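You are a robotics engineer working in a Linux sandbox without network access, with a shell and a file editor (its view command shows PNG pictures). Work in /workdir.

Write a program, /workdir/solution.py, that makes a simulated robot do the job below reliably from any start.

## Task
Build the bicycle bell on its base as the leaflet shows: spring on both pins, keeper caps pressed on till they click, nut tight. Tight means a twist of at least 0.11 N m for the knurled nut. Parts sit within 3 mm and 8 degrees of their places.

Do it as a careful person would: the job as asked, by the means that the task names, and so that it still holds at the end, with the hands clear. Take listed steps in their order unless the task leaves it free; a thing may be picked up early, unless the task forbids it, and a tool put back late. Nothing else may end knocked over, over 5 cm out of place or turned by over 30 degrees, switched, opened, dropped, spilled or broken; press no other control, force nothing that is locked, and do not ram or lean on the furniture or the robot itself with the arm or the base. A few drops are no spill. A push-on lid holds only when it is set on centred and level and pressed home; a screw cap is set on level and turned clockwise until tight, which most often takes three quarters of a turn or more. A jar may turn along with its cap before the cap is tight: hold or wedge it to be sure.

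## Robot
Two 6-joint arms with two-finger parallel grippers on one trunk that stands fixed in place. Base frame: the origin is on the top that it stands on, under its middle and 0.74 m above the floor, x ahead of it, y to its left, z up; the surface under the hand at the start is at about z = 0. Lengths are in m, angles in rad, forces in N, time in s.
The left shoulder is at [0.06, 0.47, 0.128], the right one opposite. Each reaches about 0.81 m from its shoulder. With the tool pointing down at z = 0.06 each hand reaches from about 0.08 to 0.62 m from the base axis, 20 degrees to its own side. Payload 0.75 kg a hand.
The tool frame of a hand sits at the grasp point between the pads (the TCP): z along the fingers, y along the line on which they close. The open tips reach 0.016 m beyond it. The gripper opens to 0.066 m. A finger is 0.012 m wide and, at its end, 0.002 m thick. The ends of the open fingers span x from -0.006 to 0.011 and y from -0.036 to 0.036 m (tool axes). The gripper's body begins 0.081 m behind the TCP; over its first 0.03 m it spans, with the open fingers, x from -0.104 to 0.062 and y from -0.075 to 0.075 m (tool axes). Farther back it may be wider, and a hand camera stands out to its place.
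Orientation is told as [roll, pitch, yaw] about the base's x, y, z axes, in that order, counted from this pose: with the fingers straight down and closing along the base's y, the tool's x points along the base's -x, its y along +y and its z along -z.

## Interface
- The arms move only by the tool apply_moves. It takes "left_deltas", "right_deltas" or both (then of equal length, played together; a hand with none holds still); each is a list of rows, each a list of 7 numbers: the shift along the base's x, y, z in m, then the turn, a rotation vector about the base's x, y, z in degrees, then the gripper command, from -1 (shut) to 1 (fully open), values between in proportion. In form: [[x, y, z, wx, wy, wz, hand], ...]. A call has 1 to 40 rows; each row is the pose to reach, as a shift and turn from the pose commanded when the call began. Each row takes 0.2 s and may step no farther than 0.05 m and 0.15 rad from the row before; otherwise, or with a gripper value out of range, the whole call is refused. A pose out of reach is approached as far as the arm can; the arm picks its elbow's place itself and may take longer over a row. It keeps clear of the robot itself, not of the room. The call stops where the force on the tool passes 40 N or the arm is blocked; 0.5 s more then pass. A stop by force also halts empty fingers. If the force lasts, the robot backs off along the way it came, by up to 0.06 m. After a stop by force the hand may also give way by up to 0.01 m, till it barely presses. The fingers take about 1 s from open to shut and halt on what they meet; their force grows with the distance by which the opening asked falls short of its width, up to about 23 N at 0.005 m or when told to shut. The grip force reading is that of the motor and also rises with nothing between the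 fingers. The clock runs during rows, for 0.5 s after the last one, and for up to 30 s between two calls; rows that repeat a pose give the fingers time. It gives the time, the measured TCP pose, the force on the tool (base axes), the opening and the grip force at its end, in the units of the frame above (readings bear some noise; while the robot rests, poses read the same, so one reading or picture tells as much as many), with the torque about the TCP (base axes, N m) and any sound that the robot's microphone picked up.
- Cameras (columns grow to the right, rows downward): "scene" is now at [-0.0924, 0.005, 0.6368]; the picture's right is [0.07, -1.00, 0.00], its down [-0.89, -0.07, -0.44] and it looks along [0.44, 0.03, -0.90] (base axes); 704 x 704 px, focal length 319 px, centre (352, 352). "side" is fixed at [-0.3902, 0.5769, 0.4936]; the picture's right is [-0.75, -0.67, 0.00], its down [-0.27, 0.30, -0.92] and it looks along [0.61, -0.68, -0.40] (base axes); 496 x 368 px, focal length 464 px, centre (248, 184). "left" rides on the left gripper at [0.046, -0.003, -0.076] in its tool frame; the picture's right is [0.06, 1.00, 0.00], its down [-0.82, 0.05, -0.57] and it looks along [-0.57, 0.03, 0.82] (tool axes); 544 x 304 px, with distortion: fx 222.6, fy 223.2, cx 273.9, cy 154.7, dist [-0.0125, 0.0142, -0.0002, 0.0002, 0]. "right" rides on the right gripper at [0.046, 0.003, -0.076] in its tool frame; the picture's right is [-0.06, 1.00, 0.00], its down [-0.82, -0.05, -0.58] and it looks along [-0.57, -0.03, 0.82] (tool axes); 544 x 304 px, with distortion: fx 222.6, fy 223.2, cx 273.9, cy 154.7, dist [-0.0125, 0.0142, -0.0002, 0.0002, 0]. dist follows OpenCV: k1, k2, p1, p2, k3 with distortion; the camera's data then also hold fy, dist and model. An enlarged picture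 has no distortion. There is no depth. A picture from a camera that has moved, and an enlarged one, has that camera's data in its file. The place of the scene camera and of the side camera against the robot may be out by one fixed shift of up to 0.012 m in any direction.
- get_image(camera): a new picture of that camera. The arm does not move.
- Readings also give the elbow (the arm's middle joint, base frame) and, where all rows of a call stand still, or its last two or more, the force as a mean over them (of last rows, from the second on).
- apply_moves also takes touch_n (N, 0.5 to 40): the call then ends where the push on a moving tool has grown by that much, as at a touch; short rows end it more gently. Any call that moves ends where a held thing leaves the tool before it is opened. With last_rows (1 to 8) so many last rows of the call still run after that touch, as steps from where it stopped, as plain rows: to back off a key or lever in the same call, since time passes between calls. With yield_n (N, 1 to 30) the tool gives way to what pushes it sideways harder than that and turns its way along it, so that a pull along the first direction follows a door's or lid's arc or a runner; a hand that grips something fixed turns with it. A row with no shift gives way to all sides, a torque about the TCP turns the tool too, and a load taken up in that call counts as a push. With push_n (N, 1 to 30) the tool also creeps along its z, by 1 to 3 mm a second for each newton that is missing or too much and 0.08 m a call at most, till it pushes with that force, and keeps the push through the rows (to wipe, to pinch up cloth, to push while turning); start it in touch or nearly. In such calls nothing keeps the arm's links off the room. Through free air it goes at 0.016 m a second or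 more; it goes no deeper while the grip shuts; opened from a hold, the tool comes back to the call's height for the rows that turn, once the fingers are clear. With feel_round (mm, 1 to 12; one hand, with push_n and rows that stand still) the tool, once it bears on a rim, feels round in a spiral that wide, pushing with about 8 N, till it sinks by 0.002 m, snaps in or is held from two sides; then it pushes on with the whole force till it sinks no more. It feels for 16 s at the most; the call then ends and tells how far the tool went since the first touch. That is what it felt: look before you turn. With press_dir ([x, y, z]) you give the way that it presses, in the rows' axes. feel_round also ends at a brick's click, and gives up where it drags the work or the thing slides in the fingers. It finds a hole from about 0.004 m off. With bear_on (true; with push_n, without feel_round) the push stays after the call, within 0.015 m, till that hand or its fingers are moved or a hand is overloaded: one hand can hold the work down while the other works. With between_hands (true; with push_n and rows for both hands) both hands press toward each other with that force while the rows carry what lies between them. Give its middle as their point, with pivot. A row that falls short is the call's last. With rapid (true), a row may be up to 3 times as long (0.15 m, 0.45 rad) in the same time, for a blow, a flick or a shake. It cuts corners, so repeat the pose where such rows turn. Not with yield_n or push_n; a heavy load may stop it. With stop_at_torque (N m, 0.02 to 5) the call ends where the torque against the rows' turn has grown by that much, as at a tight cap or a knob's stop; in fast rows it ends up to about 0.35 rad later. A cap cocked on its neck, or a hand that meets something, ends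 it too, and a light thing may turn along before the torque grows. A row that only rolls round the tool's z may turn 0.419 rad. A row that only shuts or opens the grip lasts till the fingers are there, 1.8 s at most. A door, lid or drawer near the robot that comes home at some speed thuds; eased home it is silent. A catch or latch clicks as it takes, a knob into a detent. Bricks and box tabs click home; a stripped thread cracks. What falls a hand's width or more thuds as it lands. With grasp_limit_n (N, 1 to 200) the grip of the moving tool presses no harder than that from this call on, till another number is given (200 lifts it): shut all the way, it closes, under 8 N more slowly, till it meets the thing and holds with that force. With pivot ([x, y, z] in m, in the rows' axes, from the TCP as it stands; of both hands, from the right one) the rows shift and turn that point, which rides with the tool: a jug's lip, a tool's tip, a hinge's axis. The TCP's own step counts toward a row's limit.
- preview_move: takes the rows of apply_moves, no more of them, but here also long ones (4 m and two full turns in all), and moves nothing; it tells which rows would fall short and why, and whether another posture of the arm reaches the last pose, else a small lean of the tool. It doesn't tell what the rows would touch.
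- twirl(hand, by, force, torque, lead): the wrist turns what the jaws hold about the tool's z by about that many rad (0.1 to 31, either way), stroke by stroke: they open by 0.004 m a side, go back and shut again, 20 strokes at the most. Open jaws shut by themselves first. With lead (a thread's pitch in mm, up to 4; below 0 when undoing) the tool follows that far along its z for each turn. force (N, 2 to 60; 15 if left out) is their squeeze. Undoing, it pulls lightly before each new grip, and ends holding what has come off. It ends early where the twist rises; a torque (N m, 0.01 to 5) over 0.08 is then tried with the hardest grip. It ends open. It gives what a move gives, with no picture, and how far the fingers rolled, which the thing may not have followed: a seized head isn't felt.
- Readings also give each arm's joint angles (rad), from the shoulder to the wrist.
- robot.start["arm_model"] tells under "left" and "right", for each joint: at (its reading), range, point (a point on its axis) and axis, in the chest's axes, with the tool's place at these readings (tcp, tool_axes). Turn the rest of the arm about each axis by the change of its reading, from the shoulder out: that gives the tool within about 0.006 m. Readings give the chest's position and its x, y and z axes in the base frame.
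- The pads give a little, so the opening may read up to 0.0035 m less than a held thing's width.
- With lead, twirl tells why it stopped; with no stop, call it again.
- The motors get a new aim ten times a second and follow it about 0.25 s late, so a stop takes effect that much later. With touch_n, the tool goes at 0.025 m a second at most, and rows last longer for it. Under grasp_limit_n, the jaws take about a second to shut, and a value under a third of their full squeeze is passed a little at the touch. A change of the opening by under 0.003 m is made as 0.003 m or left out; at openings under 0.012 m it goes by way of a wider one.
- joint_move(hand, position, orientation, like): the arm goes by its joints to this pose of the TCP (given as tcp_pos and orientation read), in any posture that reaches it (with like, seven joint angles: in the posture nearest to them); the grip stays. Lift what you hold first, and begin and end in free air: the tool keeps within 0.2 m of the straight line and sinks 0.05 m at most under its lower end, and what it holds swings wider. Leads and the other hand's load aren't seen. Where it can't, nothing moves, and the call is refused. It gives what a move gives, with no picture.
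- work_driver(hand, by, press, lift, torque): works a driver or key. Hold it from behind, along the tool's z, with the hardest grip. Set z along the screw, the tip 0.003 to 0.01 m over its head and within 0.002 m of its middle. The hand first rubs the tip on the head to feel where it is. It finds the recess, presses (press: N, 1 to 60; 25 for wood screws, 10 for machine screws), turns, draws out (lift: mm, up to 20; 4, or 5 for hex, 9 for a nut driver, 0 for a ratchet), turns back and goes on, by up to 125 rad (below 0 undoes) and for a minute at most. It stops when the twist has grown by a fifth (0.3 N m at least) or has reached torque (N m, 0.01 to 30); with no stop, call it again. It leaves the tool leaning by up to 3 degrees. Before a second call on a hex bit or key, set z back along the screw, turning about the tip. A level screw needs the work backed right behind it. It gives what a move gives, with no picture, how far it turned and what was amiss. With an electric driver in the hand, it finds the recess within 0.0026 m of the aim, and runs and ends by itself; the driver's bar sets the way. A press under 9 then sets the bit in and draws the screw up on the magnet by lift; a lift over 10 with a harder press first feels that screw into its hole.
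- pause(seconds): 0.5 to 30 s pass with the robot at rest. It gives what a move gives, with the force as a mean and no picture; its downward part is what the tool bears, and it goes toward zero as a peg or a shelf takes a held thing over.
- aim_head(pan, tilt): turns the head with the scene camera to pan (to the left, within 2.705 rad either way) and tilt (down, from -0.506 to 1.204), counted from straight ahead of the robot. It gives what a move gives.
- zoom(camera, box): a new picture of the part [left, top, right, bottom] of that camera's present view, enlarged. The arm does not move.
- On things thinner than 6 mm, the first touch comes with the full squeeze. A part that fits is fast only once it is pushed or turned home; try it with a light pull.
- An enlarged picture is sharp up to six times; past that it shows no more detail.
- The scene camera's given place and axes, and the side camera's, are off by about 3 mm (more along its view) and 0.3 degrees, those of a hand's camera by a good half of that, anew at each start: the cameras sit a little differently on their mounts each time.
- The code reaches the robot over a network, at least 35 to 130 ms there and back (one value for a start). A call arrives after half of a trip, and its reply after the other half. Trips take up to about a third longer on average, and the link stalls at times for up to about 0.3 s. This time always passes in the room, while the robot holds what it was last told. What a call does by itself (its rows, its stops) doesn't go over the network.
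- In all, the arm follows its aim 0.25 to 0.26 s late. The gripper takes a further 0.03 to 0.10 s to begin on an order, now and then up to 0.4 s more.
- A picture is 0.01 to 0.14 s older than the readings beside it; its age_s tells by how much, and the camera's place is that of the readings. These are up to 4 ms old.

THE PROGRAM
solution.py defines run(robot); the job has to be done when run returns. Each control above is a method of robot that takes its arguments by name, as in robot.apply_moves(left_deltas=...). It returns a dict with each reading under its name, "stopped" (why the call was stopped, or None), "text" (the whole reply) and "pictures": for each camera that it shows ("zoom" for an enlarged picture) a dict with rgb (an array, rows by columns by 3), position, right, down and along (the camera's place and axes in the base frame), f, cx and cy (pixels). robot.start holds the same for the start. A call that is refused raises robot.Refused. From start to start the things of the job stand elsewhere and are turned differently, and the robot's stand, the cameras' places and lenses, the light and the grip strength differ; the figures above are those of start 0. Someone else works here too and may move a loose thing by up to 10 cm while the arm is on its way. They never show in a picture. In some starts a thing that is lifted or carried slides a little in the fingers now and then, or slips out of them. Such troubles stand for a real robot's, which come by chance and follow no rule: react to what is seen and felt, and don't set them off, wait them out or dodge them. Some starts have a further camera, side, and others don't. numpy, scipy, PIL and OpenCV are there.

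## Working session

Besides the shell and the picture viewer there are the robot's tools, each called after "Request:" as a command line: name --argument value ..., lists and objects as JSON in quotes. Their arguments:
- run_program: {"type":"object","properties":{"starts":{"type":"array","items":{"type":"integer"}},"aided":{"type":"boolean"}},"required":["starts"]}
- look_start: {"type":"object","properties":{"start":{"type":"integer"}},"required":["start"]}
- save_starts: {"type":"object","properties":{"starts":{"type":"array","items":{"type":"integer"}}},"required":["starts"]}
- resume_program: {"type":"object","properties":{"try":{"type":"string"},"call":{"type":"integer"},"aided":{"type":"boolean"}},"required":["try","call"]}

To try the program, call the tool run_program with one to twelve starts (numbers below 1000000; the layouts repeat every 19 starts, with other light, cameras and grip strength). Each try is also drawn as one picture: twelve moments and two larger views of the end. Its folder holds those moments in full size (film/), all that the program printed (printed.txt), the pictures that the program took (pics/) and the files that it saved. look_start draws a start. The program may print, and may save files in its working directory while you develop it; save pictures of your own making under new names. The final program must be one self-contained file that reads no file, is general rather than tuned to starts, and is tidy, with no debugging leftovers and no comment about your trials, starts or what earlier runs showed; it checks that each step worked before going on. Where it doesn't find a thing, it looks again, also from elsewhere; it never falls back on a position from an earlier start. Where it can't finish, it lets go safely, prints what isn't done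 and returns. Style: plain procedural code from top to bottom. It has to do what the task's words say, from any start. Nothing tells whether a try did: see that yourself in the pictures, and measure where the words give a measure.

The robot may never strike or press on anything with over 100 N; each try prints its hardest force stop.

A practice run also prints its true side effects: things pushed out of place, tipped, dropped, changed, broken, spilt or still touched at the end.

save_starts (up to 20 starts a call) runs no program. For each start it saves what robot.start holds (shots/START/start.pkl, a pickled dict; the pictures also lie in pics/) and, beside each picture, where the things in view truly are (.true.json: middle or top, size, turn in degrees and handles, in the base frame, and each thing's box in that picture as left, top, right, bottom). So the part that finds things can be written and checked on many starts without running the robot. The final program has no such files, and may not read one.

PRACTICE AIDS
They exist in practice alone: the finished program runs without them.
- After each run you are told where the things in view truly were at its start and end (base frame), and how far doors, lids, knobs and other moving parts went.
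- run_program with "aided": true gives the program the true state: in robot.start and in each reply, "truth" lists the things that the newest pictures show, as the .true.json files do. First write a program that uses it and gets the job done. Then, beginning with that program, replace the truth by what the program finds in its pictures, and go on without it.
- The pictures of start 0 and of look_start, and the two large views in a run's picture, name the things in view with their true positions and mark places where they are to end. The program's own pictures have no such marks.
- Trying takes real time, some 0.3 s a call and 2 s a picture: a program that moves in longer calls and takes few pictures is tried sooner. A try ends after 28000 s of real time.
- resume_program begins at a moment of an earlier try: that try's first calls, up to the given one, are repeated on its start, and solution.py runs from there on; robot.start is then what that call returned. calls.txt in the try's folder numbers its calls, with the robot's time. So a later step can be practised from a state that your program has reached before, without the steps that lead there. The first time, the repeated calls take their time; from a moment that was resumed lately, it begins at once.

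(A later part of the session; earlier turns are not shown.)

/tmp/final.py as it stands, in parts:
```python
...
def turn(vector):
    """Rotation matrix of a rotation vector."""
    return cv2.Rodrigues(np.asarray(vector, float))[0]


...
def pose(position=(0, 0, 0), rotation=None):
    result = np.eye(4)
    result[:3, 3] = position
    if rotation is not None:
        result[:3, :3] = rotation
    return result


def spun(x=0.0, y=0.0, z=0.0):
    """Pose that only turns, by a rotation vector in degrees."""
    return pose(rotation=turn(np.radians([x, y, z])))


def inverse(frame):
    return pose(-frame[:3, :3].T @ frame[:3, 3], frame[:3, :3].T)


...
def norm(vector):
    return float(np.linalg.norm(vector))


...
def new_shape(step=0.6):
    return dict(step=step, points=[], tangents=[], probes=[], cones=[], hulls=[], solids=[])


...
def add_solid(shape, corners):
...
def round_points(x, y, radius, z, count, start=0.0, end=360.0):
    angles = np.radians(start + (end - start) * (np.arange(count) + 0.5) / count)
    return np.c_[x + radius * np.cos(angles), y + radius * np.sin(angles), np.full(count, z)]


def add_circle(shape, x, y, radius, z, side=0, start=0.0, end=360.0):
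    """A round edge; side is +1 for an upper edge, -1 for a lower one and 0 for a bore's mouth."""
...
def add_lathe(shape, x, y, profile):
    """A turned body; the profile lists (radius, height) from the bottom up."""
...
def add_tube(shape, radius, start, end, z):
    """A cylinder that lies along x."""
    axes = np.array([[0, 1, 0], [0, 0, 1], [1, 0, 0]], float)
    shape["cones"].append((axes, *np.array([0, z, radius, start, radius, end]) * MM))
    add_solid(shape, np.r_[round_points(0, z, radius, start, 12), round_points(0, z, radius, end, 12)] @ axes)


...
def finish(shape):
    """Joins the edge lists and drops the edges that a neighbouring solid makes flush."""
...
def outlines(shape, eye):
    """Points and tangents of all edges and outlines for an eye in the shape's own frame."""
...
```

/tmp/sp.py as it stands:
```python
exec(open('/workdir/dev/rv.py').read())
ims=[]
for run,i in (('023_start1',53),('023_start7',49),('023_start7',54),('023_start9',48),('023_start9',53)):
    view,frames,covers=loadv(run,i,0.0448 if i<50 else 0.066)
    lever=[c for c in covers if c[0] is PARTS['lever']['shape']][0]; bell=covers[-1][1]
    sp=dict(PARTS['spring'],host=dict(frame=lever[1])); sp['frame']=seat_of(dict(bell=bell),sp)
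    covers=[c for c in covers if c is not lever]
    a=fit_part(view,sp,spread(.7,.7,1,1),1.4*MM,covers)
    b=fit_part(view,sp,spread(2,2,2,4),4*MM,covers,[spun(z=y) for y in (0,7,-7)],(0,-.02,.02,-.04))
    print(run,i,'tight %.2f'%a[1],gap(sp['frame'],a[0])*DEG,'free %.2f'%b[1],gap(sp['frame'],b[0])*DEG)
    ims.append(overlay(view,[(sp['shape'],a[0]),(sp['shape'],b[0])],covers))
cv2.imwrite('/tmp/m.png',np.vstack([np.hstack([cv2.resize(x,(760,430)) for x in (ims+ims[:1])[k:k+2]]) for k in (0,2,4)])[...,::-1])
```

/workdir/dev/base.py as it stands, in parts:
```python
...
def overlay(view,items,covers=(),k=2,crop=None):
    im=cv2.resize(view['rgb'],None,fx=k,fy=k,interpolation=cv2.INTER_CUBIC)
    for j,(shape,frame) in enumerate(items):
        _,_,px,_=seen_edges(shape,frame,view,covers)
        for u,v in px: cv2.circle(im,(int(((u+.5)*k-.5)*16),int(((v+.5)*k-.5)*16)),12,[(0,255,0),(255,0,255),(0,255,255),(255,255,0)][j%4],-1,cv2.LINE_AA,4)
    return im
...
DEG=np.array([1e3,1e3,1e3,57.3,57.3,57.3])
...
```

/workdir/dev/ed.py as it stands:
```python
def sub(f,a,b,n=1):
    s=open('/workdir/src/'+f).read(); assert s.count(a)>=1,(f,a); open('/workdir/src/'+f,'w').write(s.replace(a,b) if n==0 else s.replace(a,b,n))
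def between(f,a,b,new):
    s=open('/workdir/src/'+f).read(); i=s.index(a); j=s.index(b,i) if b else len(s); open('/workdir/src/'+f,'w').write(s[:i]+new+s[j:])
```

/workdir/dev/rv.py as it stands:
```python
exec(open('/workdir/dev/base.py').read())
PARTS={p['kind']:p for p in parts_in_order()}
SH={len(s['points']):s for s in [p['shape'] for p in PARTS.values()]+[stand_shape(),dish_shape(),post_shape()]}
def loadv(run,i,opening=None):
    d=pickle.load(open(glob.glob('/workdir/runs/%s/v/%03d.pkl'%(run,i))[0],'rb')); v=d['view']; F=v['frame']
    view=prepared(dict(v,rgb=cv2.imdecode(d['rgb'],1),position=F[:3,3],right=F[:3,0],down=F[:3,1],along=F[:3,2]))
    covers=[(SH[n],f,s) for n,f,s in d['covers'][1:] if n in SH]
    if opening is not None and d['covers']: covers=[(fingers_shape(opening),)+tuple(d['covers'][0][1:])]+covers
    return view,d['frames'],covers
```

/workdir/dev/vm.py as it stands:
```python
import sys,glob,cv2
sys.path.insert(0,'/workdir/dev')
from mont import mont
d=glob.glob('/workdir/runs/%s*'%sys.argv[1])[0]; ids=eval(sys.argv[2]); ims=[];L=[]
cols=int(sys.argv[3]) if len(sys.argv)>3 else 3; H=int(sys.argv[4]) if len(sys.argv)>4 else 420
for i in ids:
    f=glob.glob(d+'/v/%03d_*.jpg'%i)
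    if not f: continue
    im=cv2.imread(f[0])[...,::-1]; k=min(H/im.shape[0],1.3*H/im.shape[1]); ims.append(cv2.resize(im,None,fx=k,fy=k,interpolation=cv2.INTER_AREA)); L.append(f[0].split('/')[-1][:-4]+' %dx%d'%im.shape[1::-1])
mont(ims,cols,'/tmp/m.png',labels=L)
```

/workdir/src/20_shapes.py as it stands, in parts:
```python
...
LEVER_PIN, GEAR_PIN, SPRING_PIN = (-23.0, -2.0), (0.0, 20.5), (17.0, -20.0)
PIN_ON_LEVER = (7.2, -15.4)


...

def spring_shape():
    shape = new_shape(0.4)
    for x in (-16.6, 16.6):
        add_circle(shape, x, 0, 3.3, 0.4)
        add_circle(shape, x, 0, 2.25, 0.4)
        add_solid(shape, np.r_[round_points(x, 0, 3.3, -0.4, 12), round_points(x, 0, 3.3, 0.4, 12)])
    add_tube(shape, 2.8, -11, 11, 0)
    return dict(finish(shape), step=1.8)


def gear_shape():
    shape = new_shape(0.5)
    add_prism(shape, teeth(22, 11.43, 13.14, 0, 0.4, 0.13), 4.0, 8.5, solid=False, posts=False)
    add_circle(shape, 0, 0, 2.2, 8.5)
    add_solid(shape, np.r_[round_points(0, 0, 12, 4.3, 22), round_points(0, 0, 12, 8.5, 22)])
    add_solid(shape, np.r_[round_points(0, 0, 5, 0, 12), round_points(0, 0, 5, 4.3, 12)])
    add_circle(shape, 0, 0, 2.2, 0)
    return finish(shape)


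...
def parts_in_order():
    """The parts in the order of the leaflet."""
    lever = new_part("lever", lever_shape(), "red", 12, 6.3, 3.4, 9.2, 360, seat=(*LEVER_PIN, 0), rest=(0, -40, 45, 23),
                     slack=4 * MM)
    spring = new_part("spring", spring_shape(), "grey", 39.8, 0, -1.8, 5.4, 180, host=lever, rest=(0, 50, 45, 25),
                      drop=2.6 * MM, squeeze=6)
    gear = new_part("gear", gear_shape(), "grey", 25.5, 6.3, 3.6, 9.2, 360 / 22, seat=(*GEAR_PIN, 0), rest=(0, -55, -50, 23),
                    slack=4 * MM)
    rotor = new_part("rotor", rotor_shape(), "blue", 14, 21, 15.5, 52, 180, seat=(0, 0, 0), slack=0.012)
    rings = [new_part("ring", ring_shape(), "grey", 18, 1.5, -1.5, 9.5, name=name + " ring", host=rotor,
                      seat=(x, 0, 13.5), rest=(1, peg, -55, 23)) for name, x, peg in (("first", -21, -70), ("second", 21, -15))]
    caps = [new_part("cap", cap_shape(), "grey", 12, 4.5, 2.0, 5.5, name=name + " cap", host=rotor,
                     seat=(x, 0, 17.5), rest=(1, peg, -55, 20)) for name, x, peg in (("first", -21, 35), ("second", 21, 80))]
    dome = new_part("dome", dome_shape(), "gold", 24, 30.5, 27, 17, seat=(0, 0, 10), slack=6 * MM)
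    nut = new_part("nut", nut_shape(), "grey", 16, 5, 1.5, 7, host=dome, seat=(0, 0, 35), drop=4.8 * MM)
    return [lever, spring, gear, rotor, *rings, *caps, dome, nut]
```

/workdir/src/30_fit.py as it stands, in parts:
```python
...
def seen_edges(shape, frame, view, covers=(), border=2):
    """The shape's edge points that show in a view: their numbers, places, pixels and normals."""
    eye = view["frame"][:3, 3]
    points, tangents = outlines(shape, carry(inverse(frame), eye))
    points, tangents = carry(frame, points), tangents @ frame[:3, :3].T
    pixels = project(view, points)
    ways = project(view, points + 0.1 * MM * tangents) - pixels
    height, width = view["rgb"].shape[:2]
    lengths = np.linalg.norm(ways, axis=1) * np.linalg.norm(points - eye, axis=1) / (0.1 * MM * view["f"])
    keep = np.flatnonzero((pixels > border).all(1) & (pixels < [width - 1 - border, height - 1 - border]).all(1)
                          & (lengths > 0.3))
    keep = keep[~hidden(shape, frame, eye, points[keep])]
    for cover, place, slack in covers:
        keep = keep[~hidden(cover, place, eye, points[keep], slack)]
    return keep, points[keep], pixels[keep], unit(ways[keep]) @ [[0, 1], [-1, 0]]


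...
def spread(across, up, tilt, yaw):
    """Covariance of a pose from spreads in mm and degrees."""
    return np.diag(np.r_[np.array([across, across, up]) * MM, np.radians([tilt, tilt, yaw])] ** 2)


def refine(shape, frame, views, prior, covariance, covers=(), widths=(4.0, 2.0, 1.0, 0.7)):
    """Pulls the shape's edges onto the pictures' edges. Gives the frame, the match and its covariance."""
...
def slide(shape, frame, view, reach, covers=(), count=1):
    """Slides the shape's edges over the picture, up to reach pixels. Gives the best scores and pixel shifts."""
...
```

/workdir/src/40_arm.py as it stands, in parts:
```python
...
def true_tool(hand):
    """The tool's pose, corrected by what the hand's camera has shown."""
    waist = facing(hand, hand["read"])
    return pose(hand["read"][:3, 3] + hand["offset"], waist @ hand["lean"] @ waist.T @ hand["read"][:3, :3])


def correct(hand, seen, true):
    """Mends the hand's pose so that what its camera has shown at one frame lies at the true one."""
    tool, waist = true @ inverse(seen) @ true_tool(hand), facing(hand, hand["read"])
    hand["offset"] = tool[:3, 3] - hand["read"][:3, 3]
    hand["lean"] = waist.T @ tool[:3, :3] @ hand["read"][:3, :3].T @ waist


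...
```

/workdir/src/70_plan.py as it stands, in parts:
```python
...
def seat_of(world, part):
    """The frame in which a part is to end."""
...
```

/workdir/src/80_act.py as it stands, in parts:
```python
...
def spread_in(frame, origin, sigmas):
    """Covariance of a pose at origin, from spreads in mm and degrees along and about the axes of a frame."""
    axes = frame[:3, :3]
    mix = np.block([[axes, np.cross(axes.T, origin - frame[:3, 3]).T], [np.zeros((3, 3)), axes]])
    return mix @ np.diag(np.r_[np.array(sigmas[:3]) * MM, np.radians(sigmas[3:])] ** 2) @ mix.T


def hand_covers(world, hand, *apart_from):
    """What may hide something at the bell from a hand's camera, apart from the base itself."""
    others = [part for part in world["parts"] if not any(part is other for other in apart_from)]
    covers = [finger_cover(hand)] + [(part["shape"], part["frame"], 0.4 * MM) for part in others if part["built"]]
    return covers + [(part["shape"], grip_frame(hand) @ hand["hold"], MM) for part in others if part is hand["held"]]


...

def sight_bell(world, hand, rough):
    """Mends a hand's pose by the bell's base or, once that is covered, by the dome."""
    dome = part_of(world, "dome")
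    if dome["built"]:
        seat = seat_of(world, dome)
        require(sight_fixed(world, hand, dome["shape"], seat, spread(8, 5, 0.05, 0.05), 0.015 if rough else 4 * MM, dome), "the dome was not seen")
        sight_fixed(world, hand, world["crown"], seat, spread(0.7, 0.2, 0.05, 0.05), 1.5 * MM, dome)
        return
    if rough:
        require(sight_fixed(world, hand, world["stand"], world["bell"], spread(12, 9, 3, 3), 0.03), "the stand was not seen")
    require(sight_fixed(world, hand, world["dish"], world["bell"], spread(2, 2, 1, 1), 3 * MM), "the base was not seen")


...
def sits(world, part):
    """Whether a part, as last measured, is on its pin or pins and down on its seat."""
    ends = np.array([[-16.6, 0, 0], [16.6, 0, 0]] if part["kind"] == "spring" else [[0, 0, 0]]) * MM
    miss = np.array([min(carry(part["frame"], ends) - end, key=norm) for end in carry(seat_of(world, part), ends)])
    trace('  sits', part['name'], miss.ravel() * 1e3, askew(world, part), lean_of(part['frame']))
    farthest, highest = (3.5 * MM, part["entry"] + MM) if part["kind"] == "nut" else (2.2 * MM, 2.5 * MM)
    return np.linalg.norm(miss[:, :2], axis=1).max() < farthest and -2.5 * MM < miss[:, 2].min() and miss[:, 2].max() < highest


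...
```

```bash
cd /workdir; sed -i 's/for x in (-16.6, 16.6):/for x in (-16.45, 16.45):/; s/"grey", 39.8,/"grey", 39.6,/' src/20_shapes.py; sed -i 's/\[\[-16.6, 0, 0\], \[16.6, 0, 0\]\]/[[-16.45, 0, 0], [16.45, 0, 0]]/' src/80_act.py; python /tmp/sp.py; python dev/vm.py 023_start8 "[190,191,199,200]" 2 400; grep -h "nut" shots/8/pics/*scene*.true.json | head -3; python - <<'E'
import json,glob
for n in range(19):
    T={}
    for f in glob.glob('/workdir/shots/%d/pics/*.true.json'%n)+glob.glob('/workdir/shots/%d/*.true.json'%n):
        d=json.load(open(f)); d=d if isinstance(d,list) else d.get('things',d)
        for t in d:
            if t['name'].split()[-1] in('nut','dome','rotor'): T[t['name'].split()[-1]]=[round(x*100) for x in t['centre']]+[round(t.get('tilt',0))]
    print(n,T)
E
```

```text
023_start1 53 tight 0.46 [0.057 0.322 0.034 0.497 1.419 0.56 ] free 0.47 [ 0.145  0.323 -0.162  1.188  2.011  0.889]
023_start7 49 tight 0.50 [-0.448 -0.025  0.129  0.679  0.693  0.806] free 0.52 [-0.469 -0.041  0.196  1.563  2.385  0.923]
023_start7 54 tight 0.50 [-0.405 -0.107  0.159 -0.035  0.658  0.777] free 0.51 [-0.414 -0.116  0.149  0.396  1.624  0.858]
023_start9 48 tight 0.32 [-0.27  -0.14  -0.618  0.355 -0.958  0.248] free 0.58 [-2.237  0.032  0.358 -0.194 -3.054  8.777]
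023_start9 53 tight 0.26 [ 0.981 -0.169 -0.761  0.132  1.679 -0.178] free 0.40 [-1.222  0.432 -2.808 -0.602  0.068  6.623]
{"time_s": 0.0, "things": [{"name": "thumb lever", "centre": [0.206, -0.214, 0.032], "size": [0.055, 0.062, 0.017], "yaw": 86.0, "tilt": 0, "foot_top_z": [0.023, 0.04], "box": [432, 317, 458, 350]}, {"name": "return spring", "centre": [0.205, -0.117, 0.025], "size": [0.04, 0.006, 0.006], "yaw": 86.0, "tilt": 0, "foot_top_z": [0.022, 0.028], "box": [385, 337, 405, 341]}, {"name": "step gear", "centre": [0.293, -0.227, 0.027], "size": [0.025, 0.023, 0.008], "yaw": 86.0, "tilt": 0, "foot_top_z": [0.023, 0.032], "box": [437, 289, 450, 301]}, {"name": "bell rotor", "centre": [0.312, -0.09, 0.027], "size": [0.057, 0.015, 0.026], "yaw": 136.0, "tilt": 0, "foot_top_z": [0.014, 0.04], "box": [365, 283, 385, 303]}, {"name": "striker ring", "centre": [0.239, 0.114, 0.025], "size": [0.018, 0.018, 0.003], "yaw": 75.0, "tilt": 0, "foot_top_z": [0.023, 0.026], "box": [270, 328, 279, 337]}, {"name": "striker ring", "centre": [0.253, 0.167, 0.025], "size": [0.018, 0.018, 0.003], "yaw": 75.0, "tilt": 0, "foot_top_z": [0.023, 0.026], "box": [242, 324, 252, 333]}, {"name": "bell dome", "centre": [0.343, 0.182, 0.018], "size": [0.08, 0.08, 0.035], "yaw": -159.0, "tilt": 0, "foot_top_z": [0.0, 0.035], "box": [224, 278, 263, 313]}, {"name": "keeper cap", "centre": [0.266, 0.215, 0.024], "size": [0.012, 0.012, 0.008], "yaw": 75.0, "tilt": 0, "foot_top_z": [0.02, 0.028], "box": [219, 321, 226, 328]}, {"name": "keeper cap", "centre": [0.278, 0.259, 0.024], "size": [0.012, 0.012, 0.008], "yaw": 75.0, "tilt": 0, "foot_top_z": [0.02, 0.028], "box": [197, 317, 204, 324]}, {"name": "knurled nut", "centre": [0.066, -0.037, 0.007], "size": [0.016, 0.016, 0.014], "yaw": -174.0, "tilt":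 0, "foot_top_z": [0.0, 0.014], "box": [356, 411, 365, 421]}, {"name": "gear board", "centre": [0.247, -0.169, 0.016], "size": [0.21, 0.19, 0.032], "yaw": 86.0, "tilt": 0, "foot_top_z": [0.0, 0.032], "box": [363, 281, 478, 368]}, {"name": "dome board", "centre": [0.204, 0.196, 0.013], "size": [0.21, 0.19, 0.026], "yaw": 75.0, "tilt": 0, "foot_top_z": [0.0, 0.026], "box": [161, 305, 298, 413]}]}
0 {'rotor': [10, -2, 1, 0], 'dome': [32, 12, 2, 0], 'nut': [38, -18, 1, 0]}
1 {'rotor': [34, 16, 1, 46], 'dome': [38, 4, 2, 5], 'nut': [24, -2, 1, 0]}
2 {'rotor': [31, 20, 1, 10], 'dome': [33, -32, 2, 0], 'nut': [24, -2, 1, 0]}
3 {'rotor': [31, -2, 1, 0], 'dome': [30, -34, 2, 11], 'nut': [7, -3, 1, 0]}
4 {'rotor': [16, -21, 1, 0], 'dome': [41, -21, 2, 10], 'nut': [30, -22, 1, 180]}
5 {'rotor': [14, 4, 1, 7], 'dome': [35, -21, 3, 0], 'nut': [13, -2, 1, 0]}
6 {'rotor': [26, 12, 3, 0], 'dome': [41, -3, 2, 0], 'nut': [14, 0, 1, 0]}
7 {'rotor': [10, 0, 1, 0], 'dome': [24, -30, 2, 0], 'nut': [13, -30, 1, 0]}
8 {'rotor': [31, -9, 3, 0], 'dome': [34, 18, 2, 0], 'nut': [7, -4, 1, 0]}
9 {'rotor': [33, 7, 1, 90], 'dome': [41, -6, 2, 0], 'nut': [17, -29, 1, 0]}
10 {'rotor': [14, -8, 1, 0], 'dome': [19, -31, 2, 0], 'nut': [30, -26, 2, 0]}
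11 {'rotor': [39, 8, 1, 0], 'dome': [36, -20, 3, 0], 'nut': [26, -32, 1, 0]}
12 {'rotor': [21, -8, 1, 0], 'dome': [30, -20, 3, 15], 'nut': [6, -22, 1, 90]}
13 {'rotor': [31, 4, 1, 0], 'dome': [8, -14, 2, 0], 'nut': [35, -2, 1, 0]}
14 {'rotor': [20, -7, 1, 0], 'dome': [38, -11, 2, 5], 'nut': [24, -43, 1, 0]}
15 {'rotor': [20, 30, 1, 0], 'dome': [28, -31, 2, 0], 'nut': [34, -3, 1, 0]}
16 {'rotor': [14, -7, 1, 0], 'dome': [8, -15, 2, 0], 'nut': [19, -41, 1, 0]}
17 {'rotor': [36, 44, 1, 0], 'dome': [7, -22, 2, 0], 'nut': [35, 2, 1, 0]}
18 {'rotor': [14, -7, 1, 0], 'dome': [25, -11, 2, 0], 'nut': [15, -34, 2, 0]}
```

View /tmp/m.png

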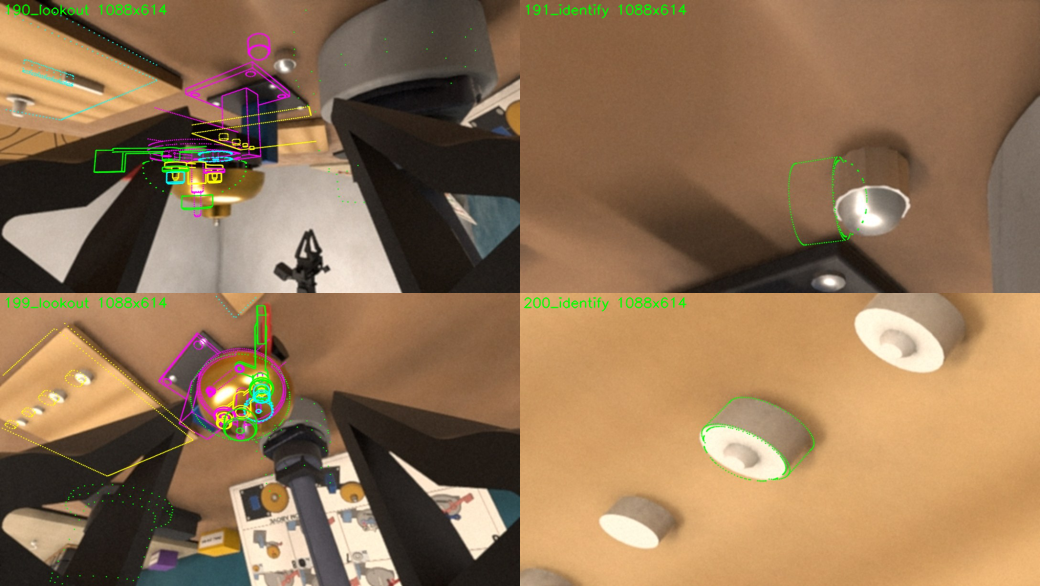

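```bash
cd /workdir; grep -h "identify .* \(left\|right\) " runs/01[6-9]*/dbg.txt runs/02*/dbg.txt | awk '{print $2,$NF}' | sort | awk '{a[$1]=a[$1]" "$2} END{for(k in a)print k,a[k]}'
cat > /tmp/spo.py <<'E'
exec(open('/workdir/dev/rv.py').read())
from scipy.optimize import minimize
V=[]
for run,i,op in (('023_start1',53,.066),('023_start7',49,.0448),('023_start7',54,.066),('023_start1',32,.0498),('023_start7',33,.0498),('023_start9',31,.0498),('023_start1',36,.0393),('023_start7',41,.0394),('023_start9',34,.0394)):
    view,frames,covers=loadv(run,i,op); covers=[c for c in covers if c[0] is not PARTS['lever']['shape']]
    F=frames[0]
    if i>45:
        lv=[c for c in loadv(run,i,op)[2] if c[0] is PARTS['lever']['shape']][0]; F=seat_of(dict(bell=covers[-1][1]),dict(PARTS['spring'],host=dict(frame=lv[1])))
    V.append((view,F,covers))
def mk(p,low):
    ro,ri,h,rc,L=p; shape=new_shape(.4)
    for x in (-16.45,16.45):
        if low: add_lathe(shape,x,0,[(ro,-h),(ro,h)])
        else:
            add_circle(shape,x,0,ro,h); add_solid(shape, np.r_[round_points(x, 0, ro, -h, 12), round_points(x, 0, ro, h, 12)])
        add_circle(shape,x,0,ri,h)
    add_tube(shape,rc,-L,L,0); return dict(finish(shape),step=1.8)
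def sc(p,low,pr=False):
    s=mk(p,low); R=[refine(s,F,[v],F,spread(1,1,3,2),c,(3,2,1,.7)) for v,F,c in V]
    if pr: print(p,low,np.round([r[1] for r in R],2),np.round([gap(x[1],r[0])[2]*1e3 for x,r in zip(V,R)],1))
    return np.mean([r[1] for r in R])
for low in (0,1):
    p=np.array([3.3,2.25,.4,2.8,11]); b=sc(p,low,True)
    for st in (.1,.05):
      for k in (0,1,2,3,0,1,2,3):
        for d in (st,-st):
            q=p.copy(); q[k]+=d; s=sc(q,low)
            if s>b: b,p=s,q; break
    sc(p,low,True)
E
python /tmp/spo.py
```

```text
rotor  0.58 0.59 0.6 0.62 0.63 0.63 0.64 0.65 0.67 0.68
first  0.01 0.07 0.14 0.17 0.18 0.18 0.19 0.21 0.21 0.21 0.23 0.23 0.23 0.24 0.25 0.25 0.25 0.26 0.27 0.27 0.27 0.27 0.29 0.3 0.32 0.33 0.34 0.34 0.34 0.35 0.38 0.42 0.43 0.43 0.5 0.55 0.65
nut  0.09 0.09 0.09 0.1 0.1 0.1 0.1 0.11 0.11 0.11 0.11 0.13 0.13 0.13 0.14 0.14 0.15 0.16 0.16 0.16 0.19 0.19 0.19 0.19 0.2 0.2 0.2 0.21 0.21 0.22 0.22 0.22 0.22 0.25 0.25 0.28 0.31 0.31 0.34 0.35 0.36 0.36 0.37 0.37 0.37 0.38 0.39 0.4 0.4 0.4 0.41 0.43 0.44 0.46 0.47 0.47 0.47 0.5 0.61 0.61 0.62 0.62 0.62 0.63 0.63 0.64 0.64 0.72 0.73 0.83 0.87
second  0.02 0.05 0.06 0.07 0.11 0.11 0.11 0.12 0.12 0.13 0.13 0.13 0.14 0.16 0.16 0.17 0.17 0.18 0.2 0.2 0.2 0.21 0.21 0.21 0.21 0.22 0.23 0.24 0.25 0.25 0.26 0.26 0.28 0.3 0.46 0.48 0.48 0.5
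spring  0.65 0.66 0.68
dome  0.5 0.54 0.56 0.59 0.62 0.65 0.69 0.7
[ 3.3   2.25  0.4   2.8  11.  ] 0 [0.47 0.53 0.52 0.54 0.58 0.56 0.52 0.52 0.55] [-0.   0.2  0.2  0.9  1.3  1.   0.7  0.9  0.7]
[ 3.2   2.25  0.4   3.05 11.  ] 0 [0.5  0.64 0.59 0.67 0.75 0.67 0.61 0.63 0.6 ] [0.  0.2 0.4 1.  1.5 1.  0.6 0.9 0.7]
[ 3.3   2.25  0.4   2.8  11.  ] 1 [0.42 0.51 0.49 0.53 0.54 0.53 0.5  0.41 0.52] [-0.1  0.9  0.5  1.1  1.3  1.   0.7  0.8  0.8]
[ 3.2   2.25  0.45  3.   11.  ] 1 [0.46 0.61 0.55 0.61 0.66 0.59 0.58 0.58 0.57] [0.1 0.2 0.4 0.9 1.5 1.  0.6 0.9 0.7]
```

```bash
cd /workdir; python - <<'E'
exec(open('dev/ed.py').read())
between('20_shapes.py','def spring_shape():','def gear_shape','''def spring_shape():
    shape = new_shape(0.4)
    for x in (-SPRING_EYE, SPRING_EYE):
        add_circle(shape, x, 0, 3.2, 0.4)
        add_circle(shape, x, 0, 2.25, 0.4)
        add_solid(shape, np.r_[round_points(x, 0, 3.2, -0.4, 12), round_points(x, 0, 3.2, 0.4, 12)])
    add_tube(shape, 3.03, -11, 11, 0)
    return dict(finish(shape), step=1.8)


''')
sub('20_shapes.py','PIN_ON_LEVER = (7.2, -15.4)','PIN_ON_LEVER = (7.2, -15.4)\nSPRING_EYE = 16.45')
sub('20_shapes.py','"grey", 39.6,','"grey", 39.5,')
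sub('80_act.py','[[-16.45, 0, 0], [16.45, 0, 0]]','[[-SPRING_EYE, 0, 0], [SPRING_EYE, 0, 0]]')
sub('30_fit.py','''    eye = view["frame"][:3, 3]
    points, tangents = outlines(shape''','''    if "pieces" in shape:
        placed = [(piece, frame @ place, MM) for piece, place in shape["pieces"]]
        found = [seen_edges(piece, place, view, [*covers, *placed[:index]], border)
                 for index, (piece, place, _) in enumerate(placed)]
        return tuple(np.concatenate(items) for items in zip(*found))
    eye = view["frame"][:3, 3]
    points, tangents = outlines(shape''')
sub('30_fit.py','''    """The shape's edge points that show in a view: their numbers, places, pixels and normals."""''','''    """The shape's edge points that show in a view: their numbers, places, pixels and normals.

    A shape may consist of pieces, each of which may hide those after it."""''')
sub('80_act.py','''def sight_bell(''','''def sight_surroundings(world, hand, view):
    """Mends a hand's pose by all that is known and shows in its whole picture. Tells whether that was enough."""
    eye, covers = view["frame"], hand_covers(world, hand)
    loose = [(part["shape"], part["frame"]) for part in world["parts"] if part["rest"] and part["frame"] is not None]
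    fixed = [(shape, frame) for shape, frame in world["fixed"][1:] if shape is not world["leaflet"]]
    scene = dict(pieces=[(shape, inverse(eye) @ frame) for shape, frame in fixed[:1] + loose + fixed[1:]])
    starts = [(0.5, eye)]
    for guess in (eye @ spun(z=twist) for twist in (0, 3, -3)):
        for score, shift in slide(scene, guess, view, 36, covers, 2):
            starts.append((score * (1 - (norm(shift) / 70) ** 2), guess @ pose(rotation=turn(np.array([-shift[1], shift[0], 0]) / view["f"]))))
    covariance = spread_in(true_tool(hand), eye[:3, 3], (5, 5, 5, 3, 3, 3))
    fits = [refine(scene, start, [view], eye, covariance, covers, (6.0, 3.0, 1.5, 1.0))
            for _, start in sorted(starts, key=lambda item: -item[0])[:4]]
    seen, match, _ = max(fits, key=lambda fit: fit[1])
    count = len(seen_edges(scene, seen, view, covers)[0])
    trace_view('around', view, [(scene, seen)], covers[:1])
    trace('  around', match, count, gap(eye, seen) * DEG)
    if match < 0.33 or count < 150:
        return False
    correct(hand, seen, eye)
    view["frame"] = eye @ inverse(seen) @ eye
    return True


def sight_bell(''')
E
cat > /tmp/ar.py <<'E'
exec(open('/workdir/dev/rv.py').read())
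import re,os
ims=[]
def tv(name,view,items,covers=()): ims.append(overlay(view,items,covers,k=1))
trace_view=tv
def trace(*a): print(*[np.round(x,2) if isinstance(x,(np.ndarray,float)) else x for x in a],end=' ')
for run in sys.argv[1:]:
    L=open('/workdir/runs/%s/dbg.txt'%run).read().split('\n'); ck=None
    for k,l in enumerate(L):
        m=re.match(r'#### checkpoint (\d+)',l)
        if m: ck=int(m[1])
        m=re.match(r'  \[v(\d+) lookout',l)
        if m and ck:
            w=pickle.load(open('/workdir/runs/%s/ck_%d.pkl'%(run,ck),'rb'))[0]; view,frames,_=loadv(run,int(m[1])); h=w['hands'][view['camera']]
            h.update(lean=np.eye(3),offset=np.zeros(3),opening=.066,held=None,read=view['frame']@inverse(w['lenses'][h['name']]['mount']))
            t=time.time(); print(run,m[1],end=''); print(sight_surroundings(w,h,view),'%.1fs'%(time.time()-t))
            cv2.putText(ims[-1],run[4:]+' '+m[1],(3,14),0,.5,(0,255,0))
ims=ims[:18]; ims+=[ims[0]*0]*(-len(ims)%3)
cv2.imwrite('/tmp/m.png',np.vstack([np.hstack([cv2.resize(x,(544,304)) for x in ims[k:k+3]]) for k in range(0,len(ims),3)])[...,::-1])
E
python /tmp/ar.py 023_start8 023_start17 023_start4
```

```text
023_start8 62  around 0.64 433 [-3.71 -2.18 -2.18  0.57 -0.65  0.39] True 0.4s
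023_start8 176  around 0.82 126 [ 5.7   9.17 -8.24 -2.06  0.94  0.6 ] False 0.2s
023_start8 190  around 0.48 1265 [-5.46  4.84  6.37  2.45  1.51  2.47] True 0.5s
023_start8 192  around 0.47 1058 [-6.19 -2.03 -2.12 -1.16 -0.86 -1.23] True 0.5s
023_start8 196  around 0.58 1075 [ 2.65 -0.72  2.51  0.15  0.87 -0.1 ] True 0.5s
023_start8 199  around 0.46 766 [-3.27  0.02 -2.8  -1.34 -0.19 -0.1 ] True 0.5s
023_start8 205  around 0.61 640 [ 4.36  1.88 -3.2  -0.96  0.75 -0.31] True 0.4s
023_start17 68  around 0.23 11 [-0.44 -1.79 -1.71  3.23  0.63 -0.1 ] False 0.3s
023_start17 73  around 0.82 86 [-2.23  0.6   0.66 -1.22 -1.44 -1.24] False 0.3s
023_start17 199  around 0.81 41 [-1.56  0.74 -0.5   0.32 -0.06 -0.88] False 0.2s
023_start17 213  around 0.51 1025 [ 3.51 -2.39 -0.97  0.33  0.25  0.02] True 0.5s
023_start17 224  around 0.63 647 [ 0.13 -6.91  0.35 -0.18 -0.16 -0.65] True 0.4s
023_start4 46  around 0.51 950 [ 1.66 -0.03  0.21  0.13 -0.09  0.58] True 0.6s
023_start4 55  around 0.51 1084 [-0.67 -2.03 -0.19  0.51 -0.15  0.57] True 0.6s
023_start4 65  around 0.5 1068 [ 2.34 -1.85  1.57  0.34 -0.22  0.51] True 0.6s
```

View /tmp/m.png

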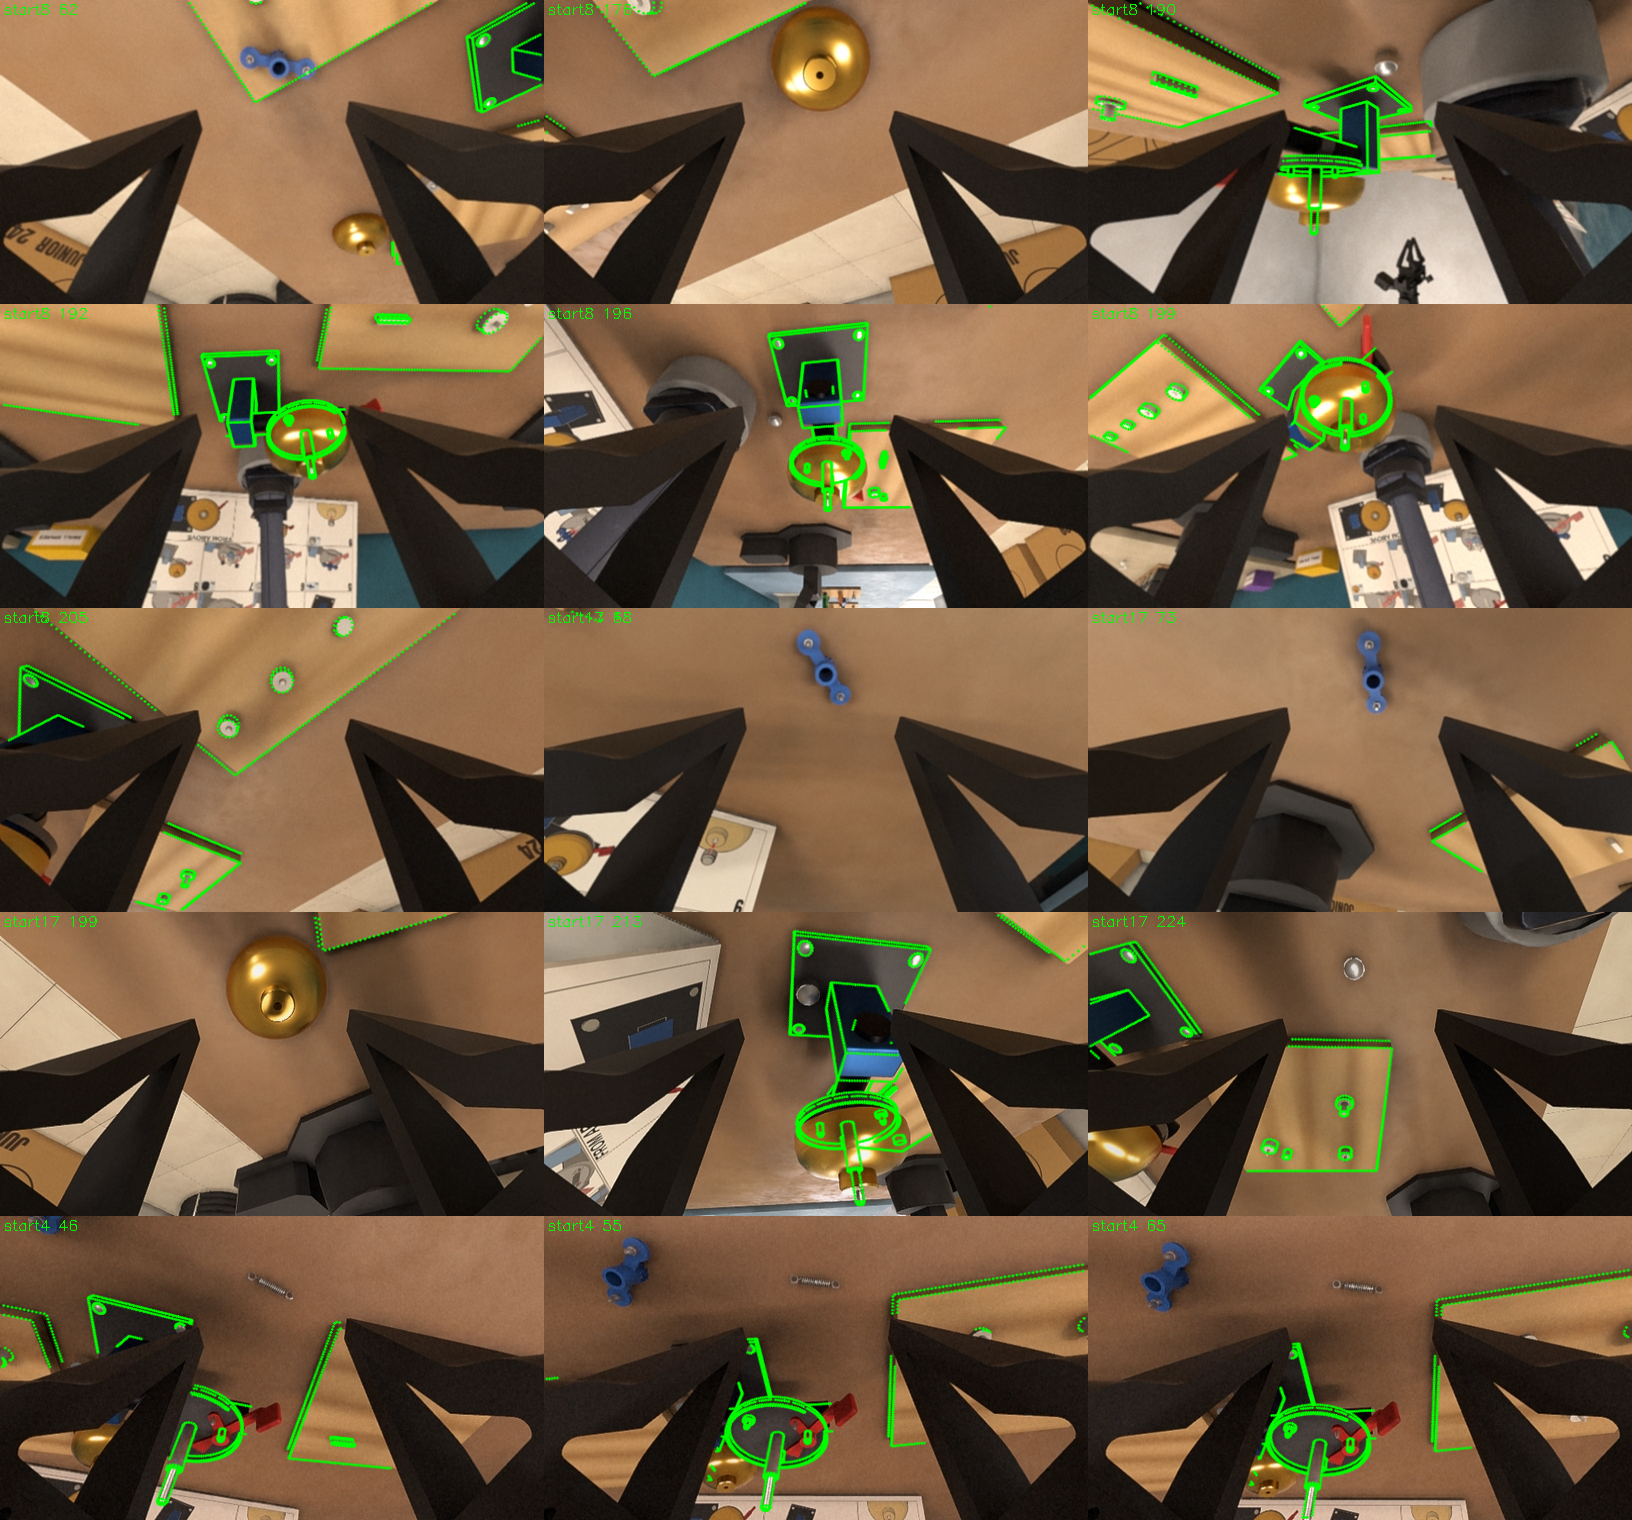

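```bash
cd /workdir; python - <<'E'
import re,glob,collections,numpy as np
S=collections.defaultdict(list); F=collections.defaultdict(list); H=collections.defaultdict(list)
for f in glob.glob('runs/02[0-3]*/dbg.txt')+glob.glob('runs/01[89]*/dbg.txt'):
    k=None; st=0
    for l in open(f):
        m=re.match(r'== (plan|relay) (?:first |second )?(\w+)',l)
        if m: k=m[2]; st=1
        m=re.match(r'  shut ([\d.]+)',l)
        if m: S[k].append(float(m[1])); st=2
        if l.startswith(('  open','MISHAP')): st=0
        m=re.match(r'  part (?:first |second )?(\w+) ([\d.]+)',l)
        if m and m[1]==k and st: (F if st==1 else H)[k].append(float(m[2]))
for k in S: print(k,'shut',sorted(S[k]),'\n   follow',np.percentile(F[k],[0,10,50]).round(2),'held',np.percentile(H[k],[0,10,50]).round(2))
E
```

```text
lever shut [10.1, 10.2, 10.3, 10.3, 10.3, 10.3, 10.4, 10.4, 10.4, 10.5, 10.5, 10.9] 
   follow [0.48 0.51 0.6 ] held [0.47 0.49 0.56]
spring shut [39.3, 39.4, 39.4, 39.4, 39.5, 39.5, 39.5, 39.6, 39.6, 39.6, 39.7, 39.8] 
   follow [0.26 0.43 0.54] held [0.31 0.41 0.5 ]
gear shut [22.4, 22.6, 22.7, 23.0, 23.4, 23.5, 23.5, 23.6] 
   follow [0.47 0.48 0.52] held [0.39 0.44 0.5 ]
rotor shut [12.6, 12.6, 12.6, 12.8, 12.9, 12.9, 12.9, 13.0, 13.3] 
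   follow [0.01 0.57 0.64] held [0.49 0.5  0.57]
ring shut [15.7, 15.7, 15.8, 16.2, 16.3, 16.4, 16.5, 16.7, 16.7, 16.8, 16.8, 16.8, 16.8, 16.9, 17.0, 17.1] 
   follow [0.4  0.48 0.56] held [0.51 0.55 0.7 ]
cap shut [10.4, 10.4, 10.4, 10.5, 10.6, 10.7, 10.8, 10.8, 10.8, 10.9, 10.9, 10.9, 10.9, 10.9, 10.9, 11.0, 11.0, 11.0, 11.0, 11.0, 11.0] 
   follow [0.27 0.72 0.81] held [0.54 0.67 0.73]
dome shut [21.6, 21.8, 22.0, 22.2, 22.3, 22.6] 
   follow [0.47 0.53 0.6 ] held [0.54 0.55 0.62]
nut shut [0.0, 14.0, 14.4, 14.4, 14.5, 14.8, 14.9, 15.2] 
   follow [0.   0.23 0.38] held [0.18 0.36 0.48]
```

```bash
cd /workdir; python - <<'E'
import re,glob,cv2,numpy as np
ims=[]
for f in sorted(glob.glob('runs/02[0-4]*/dbg.txt')+glob.glob('runs/019*/dbg.txt')):
    L=open(f).read().split('\n'); st=0;n=0
    for a,b in zip(L,L[1:]):
        if re.match(r'== (plan|relay) nut',a): st=1;n=0
        if a.startswith(('  open','MISHAP')): st=0
        m=re.match(r'  \[v(\d+) nut',a)
        if m and st:
            n+=1
            if n in(1,3,5):
                im=cv2.imread(f.replace('dbg.txt','v/%03d_nut.jpg'%int(m[1]))); h,w=im.shape[:2]; im=cv2.resize(im[:,(w-h)//2:(w+h)//2],(250,250))
                cv2.putText(im,f[5:16]+' '+m[1]+' '+b.split()[2],(3,14),0,.45,(0,255,255)); ims.append(im)
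ims=ims[:30]; ims+=[ims[0]*0]*(-len(ims)%6)
cv2.imwrite('/tmp/m.png',np.vstack([np.hstack(ims[k:k+6]) for k in range(0,len(ims),6)]))
E
```

```text
(no output)
```

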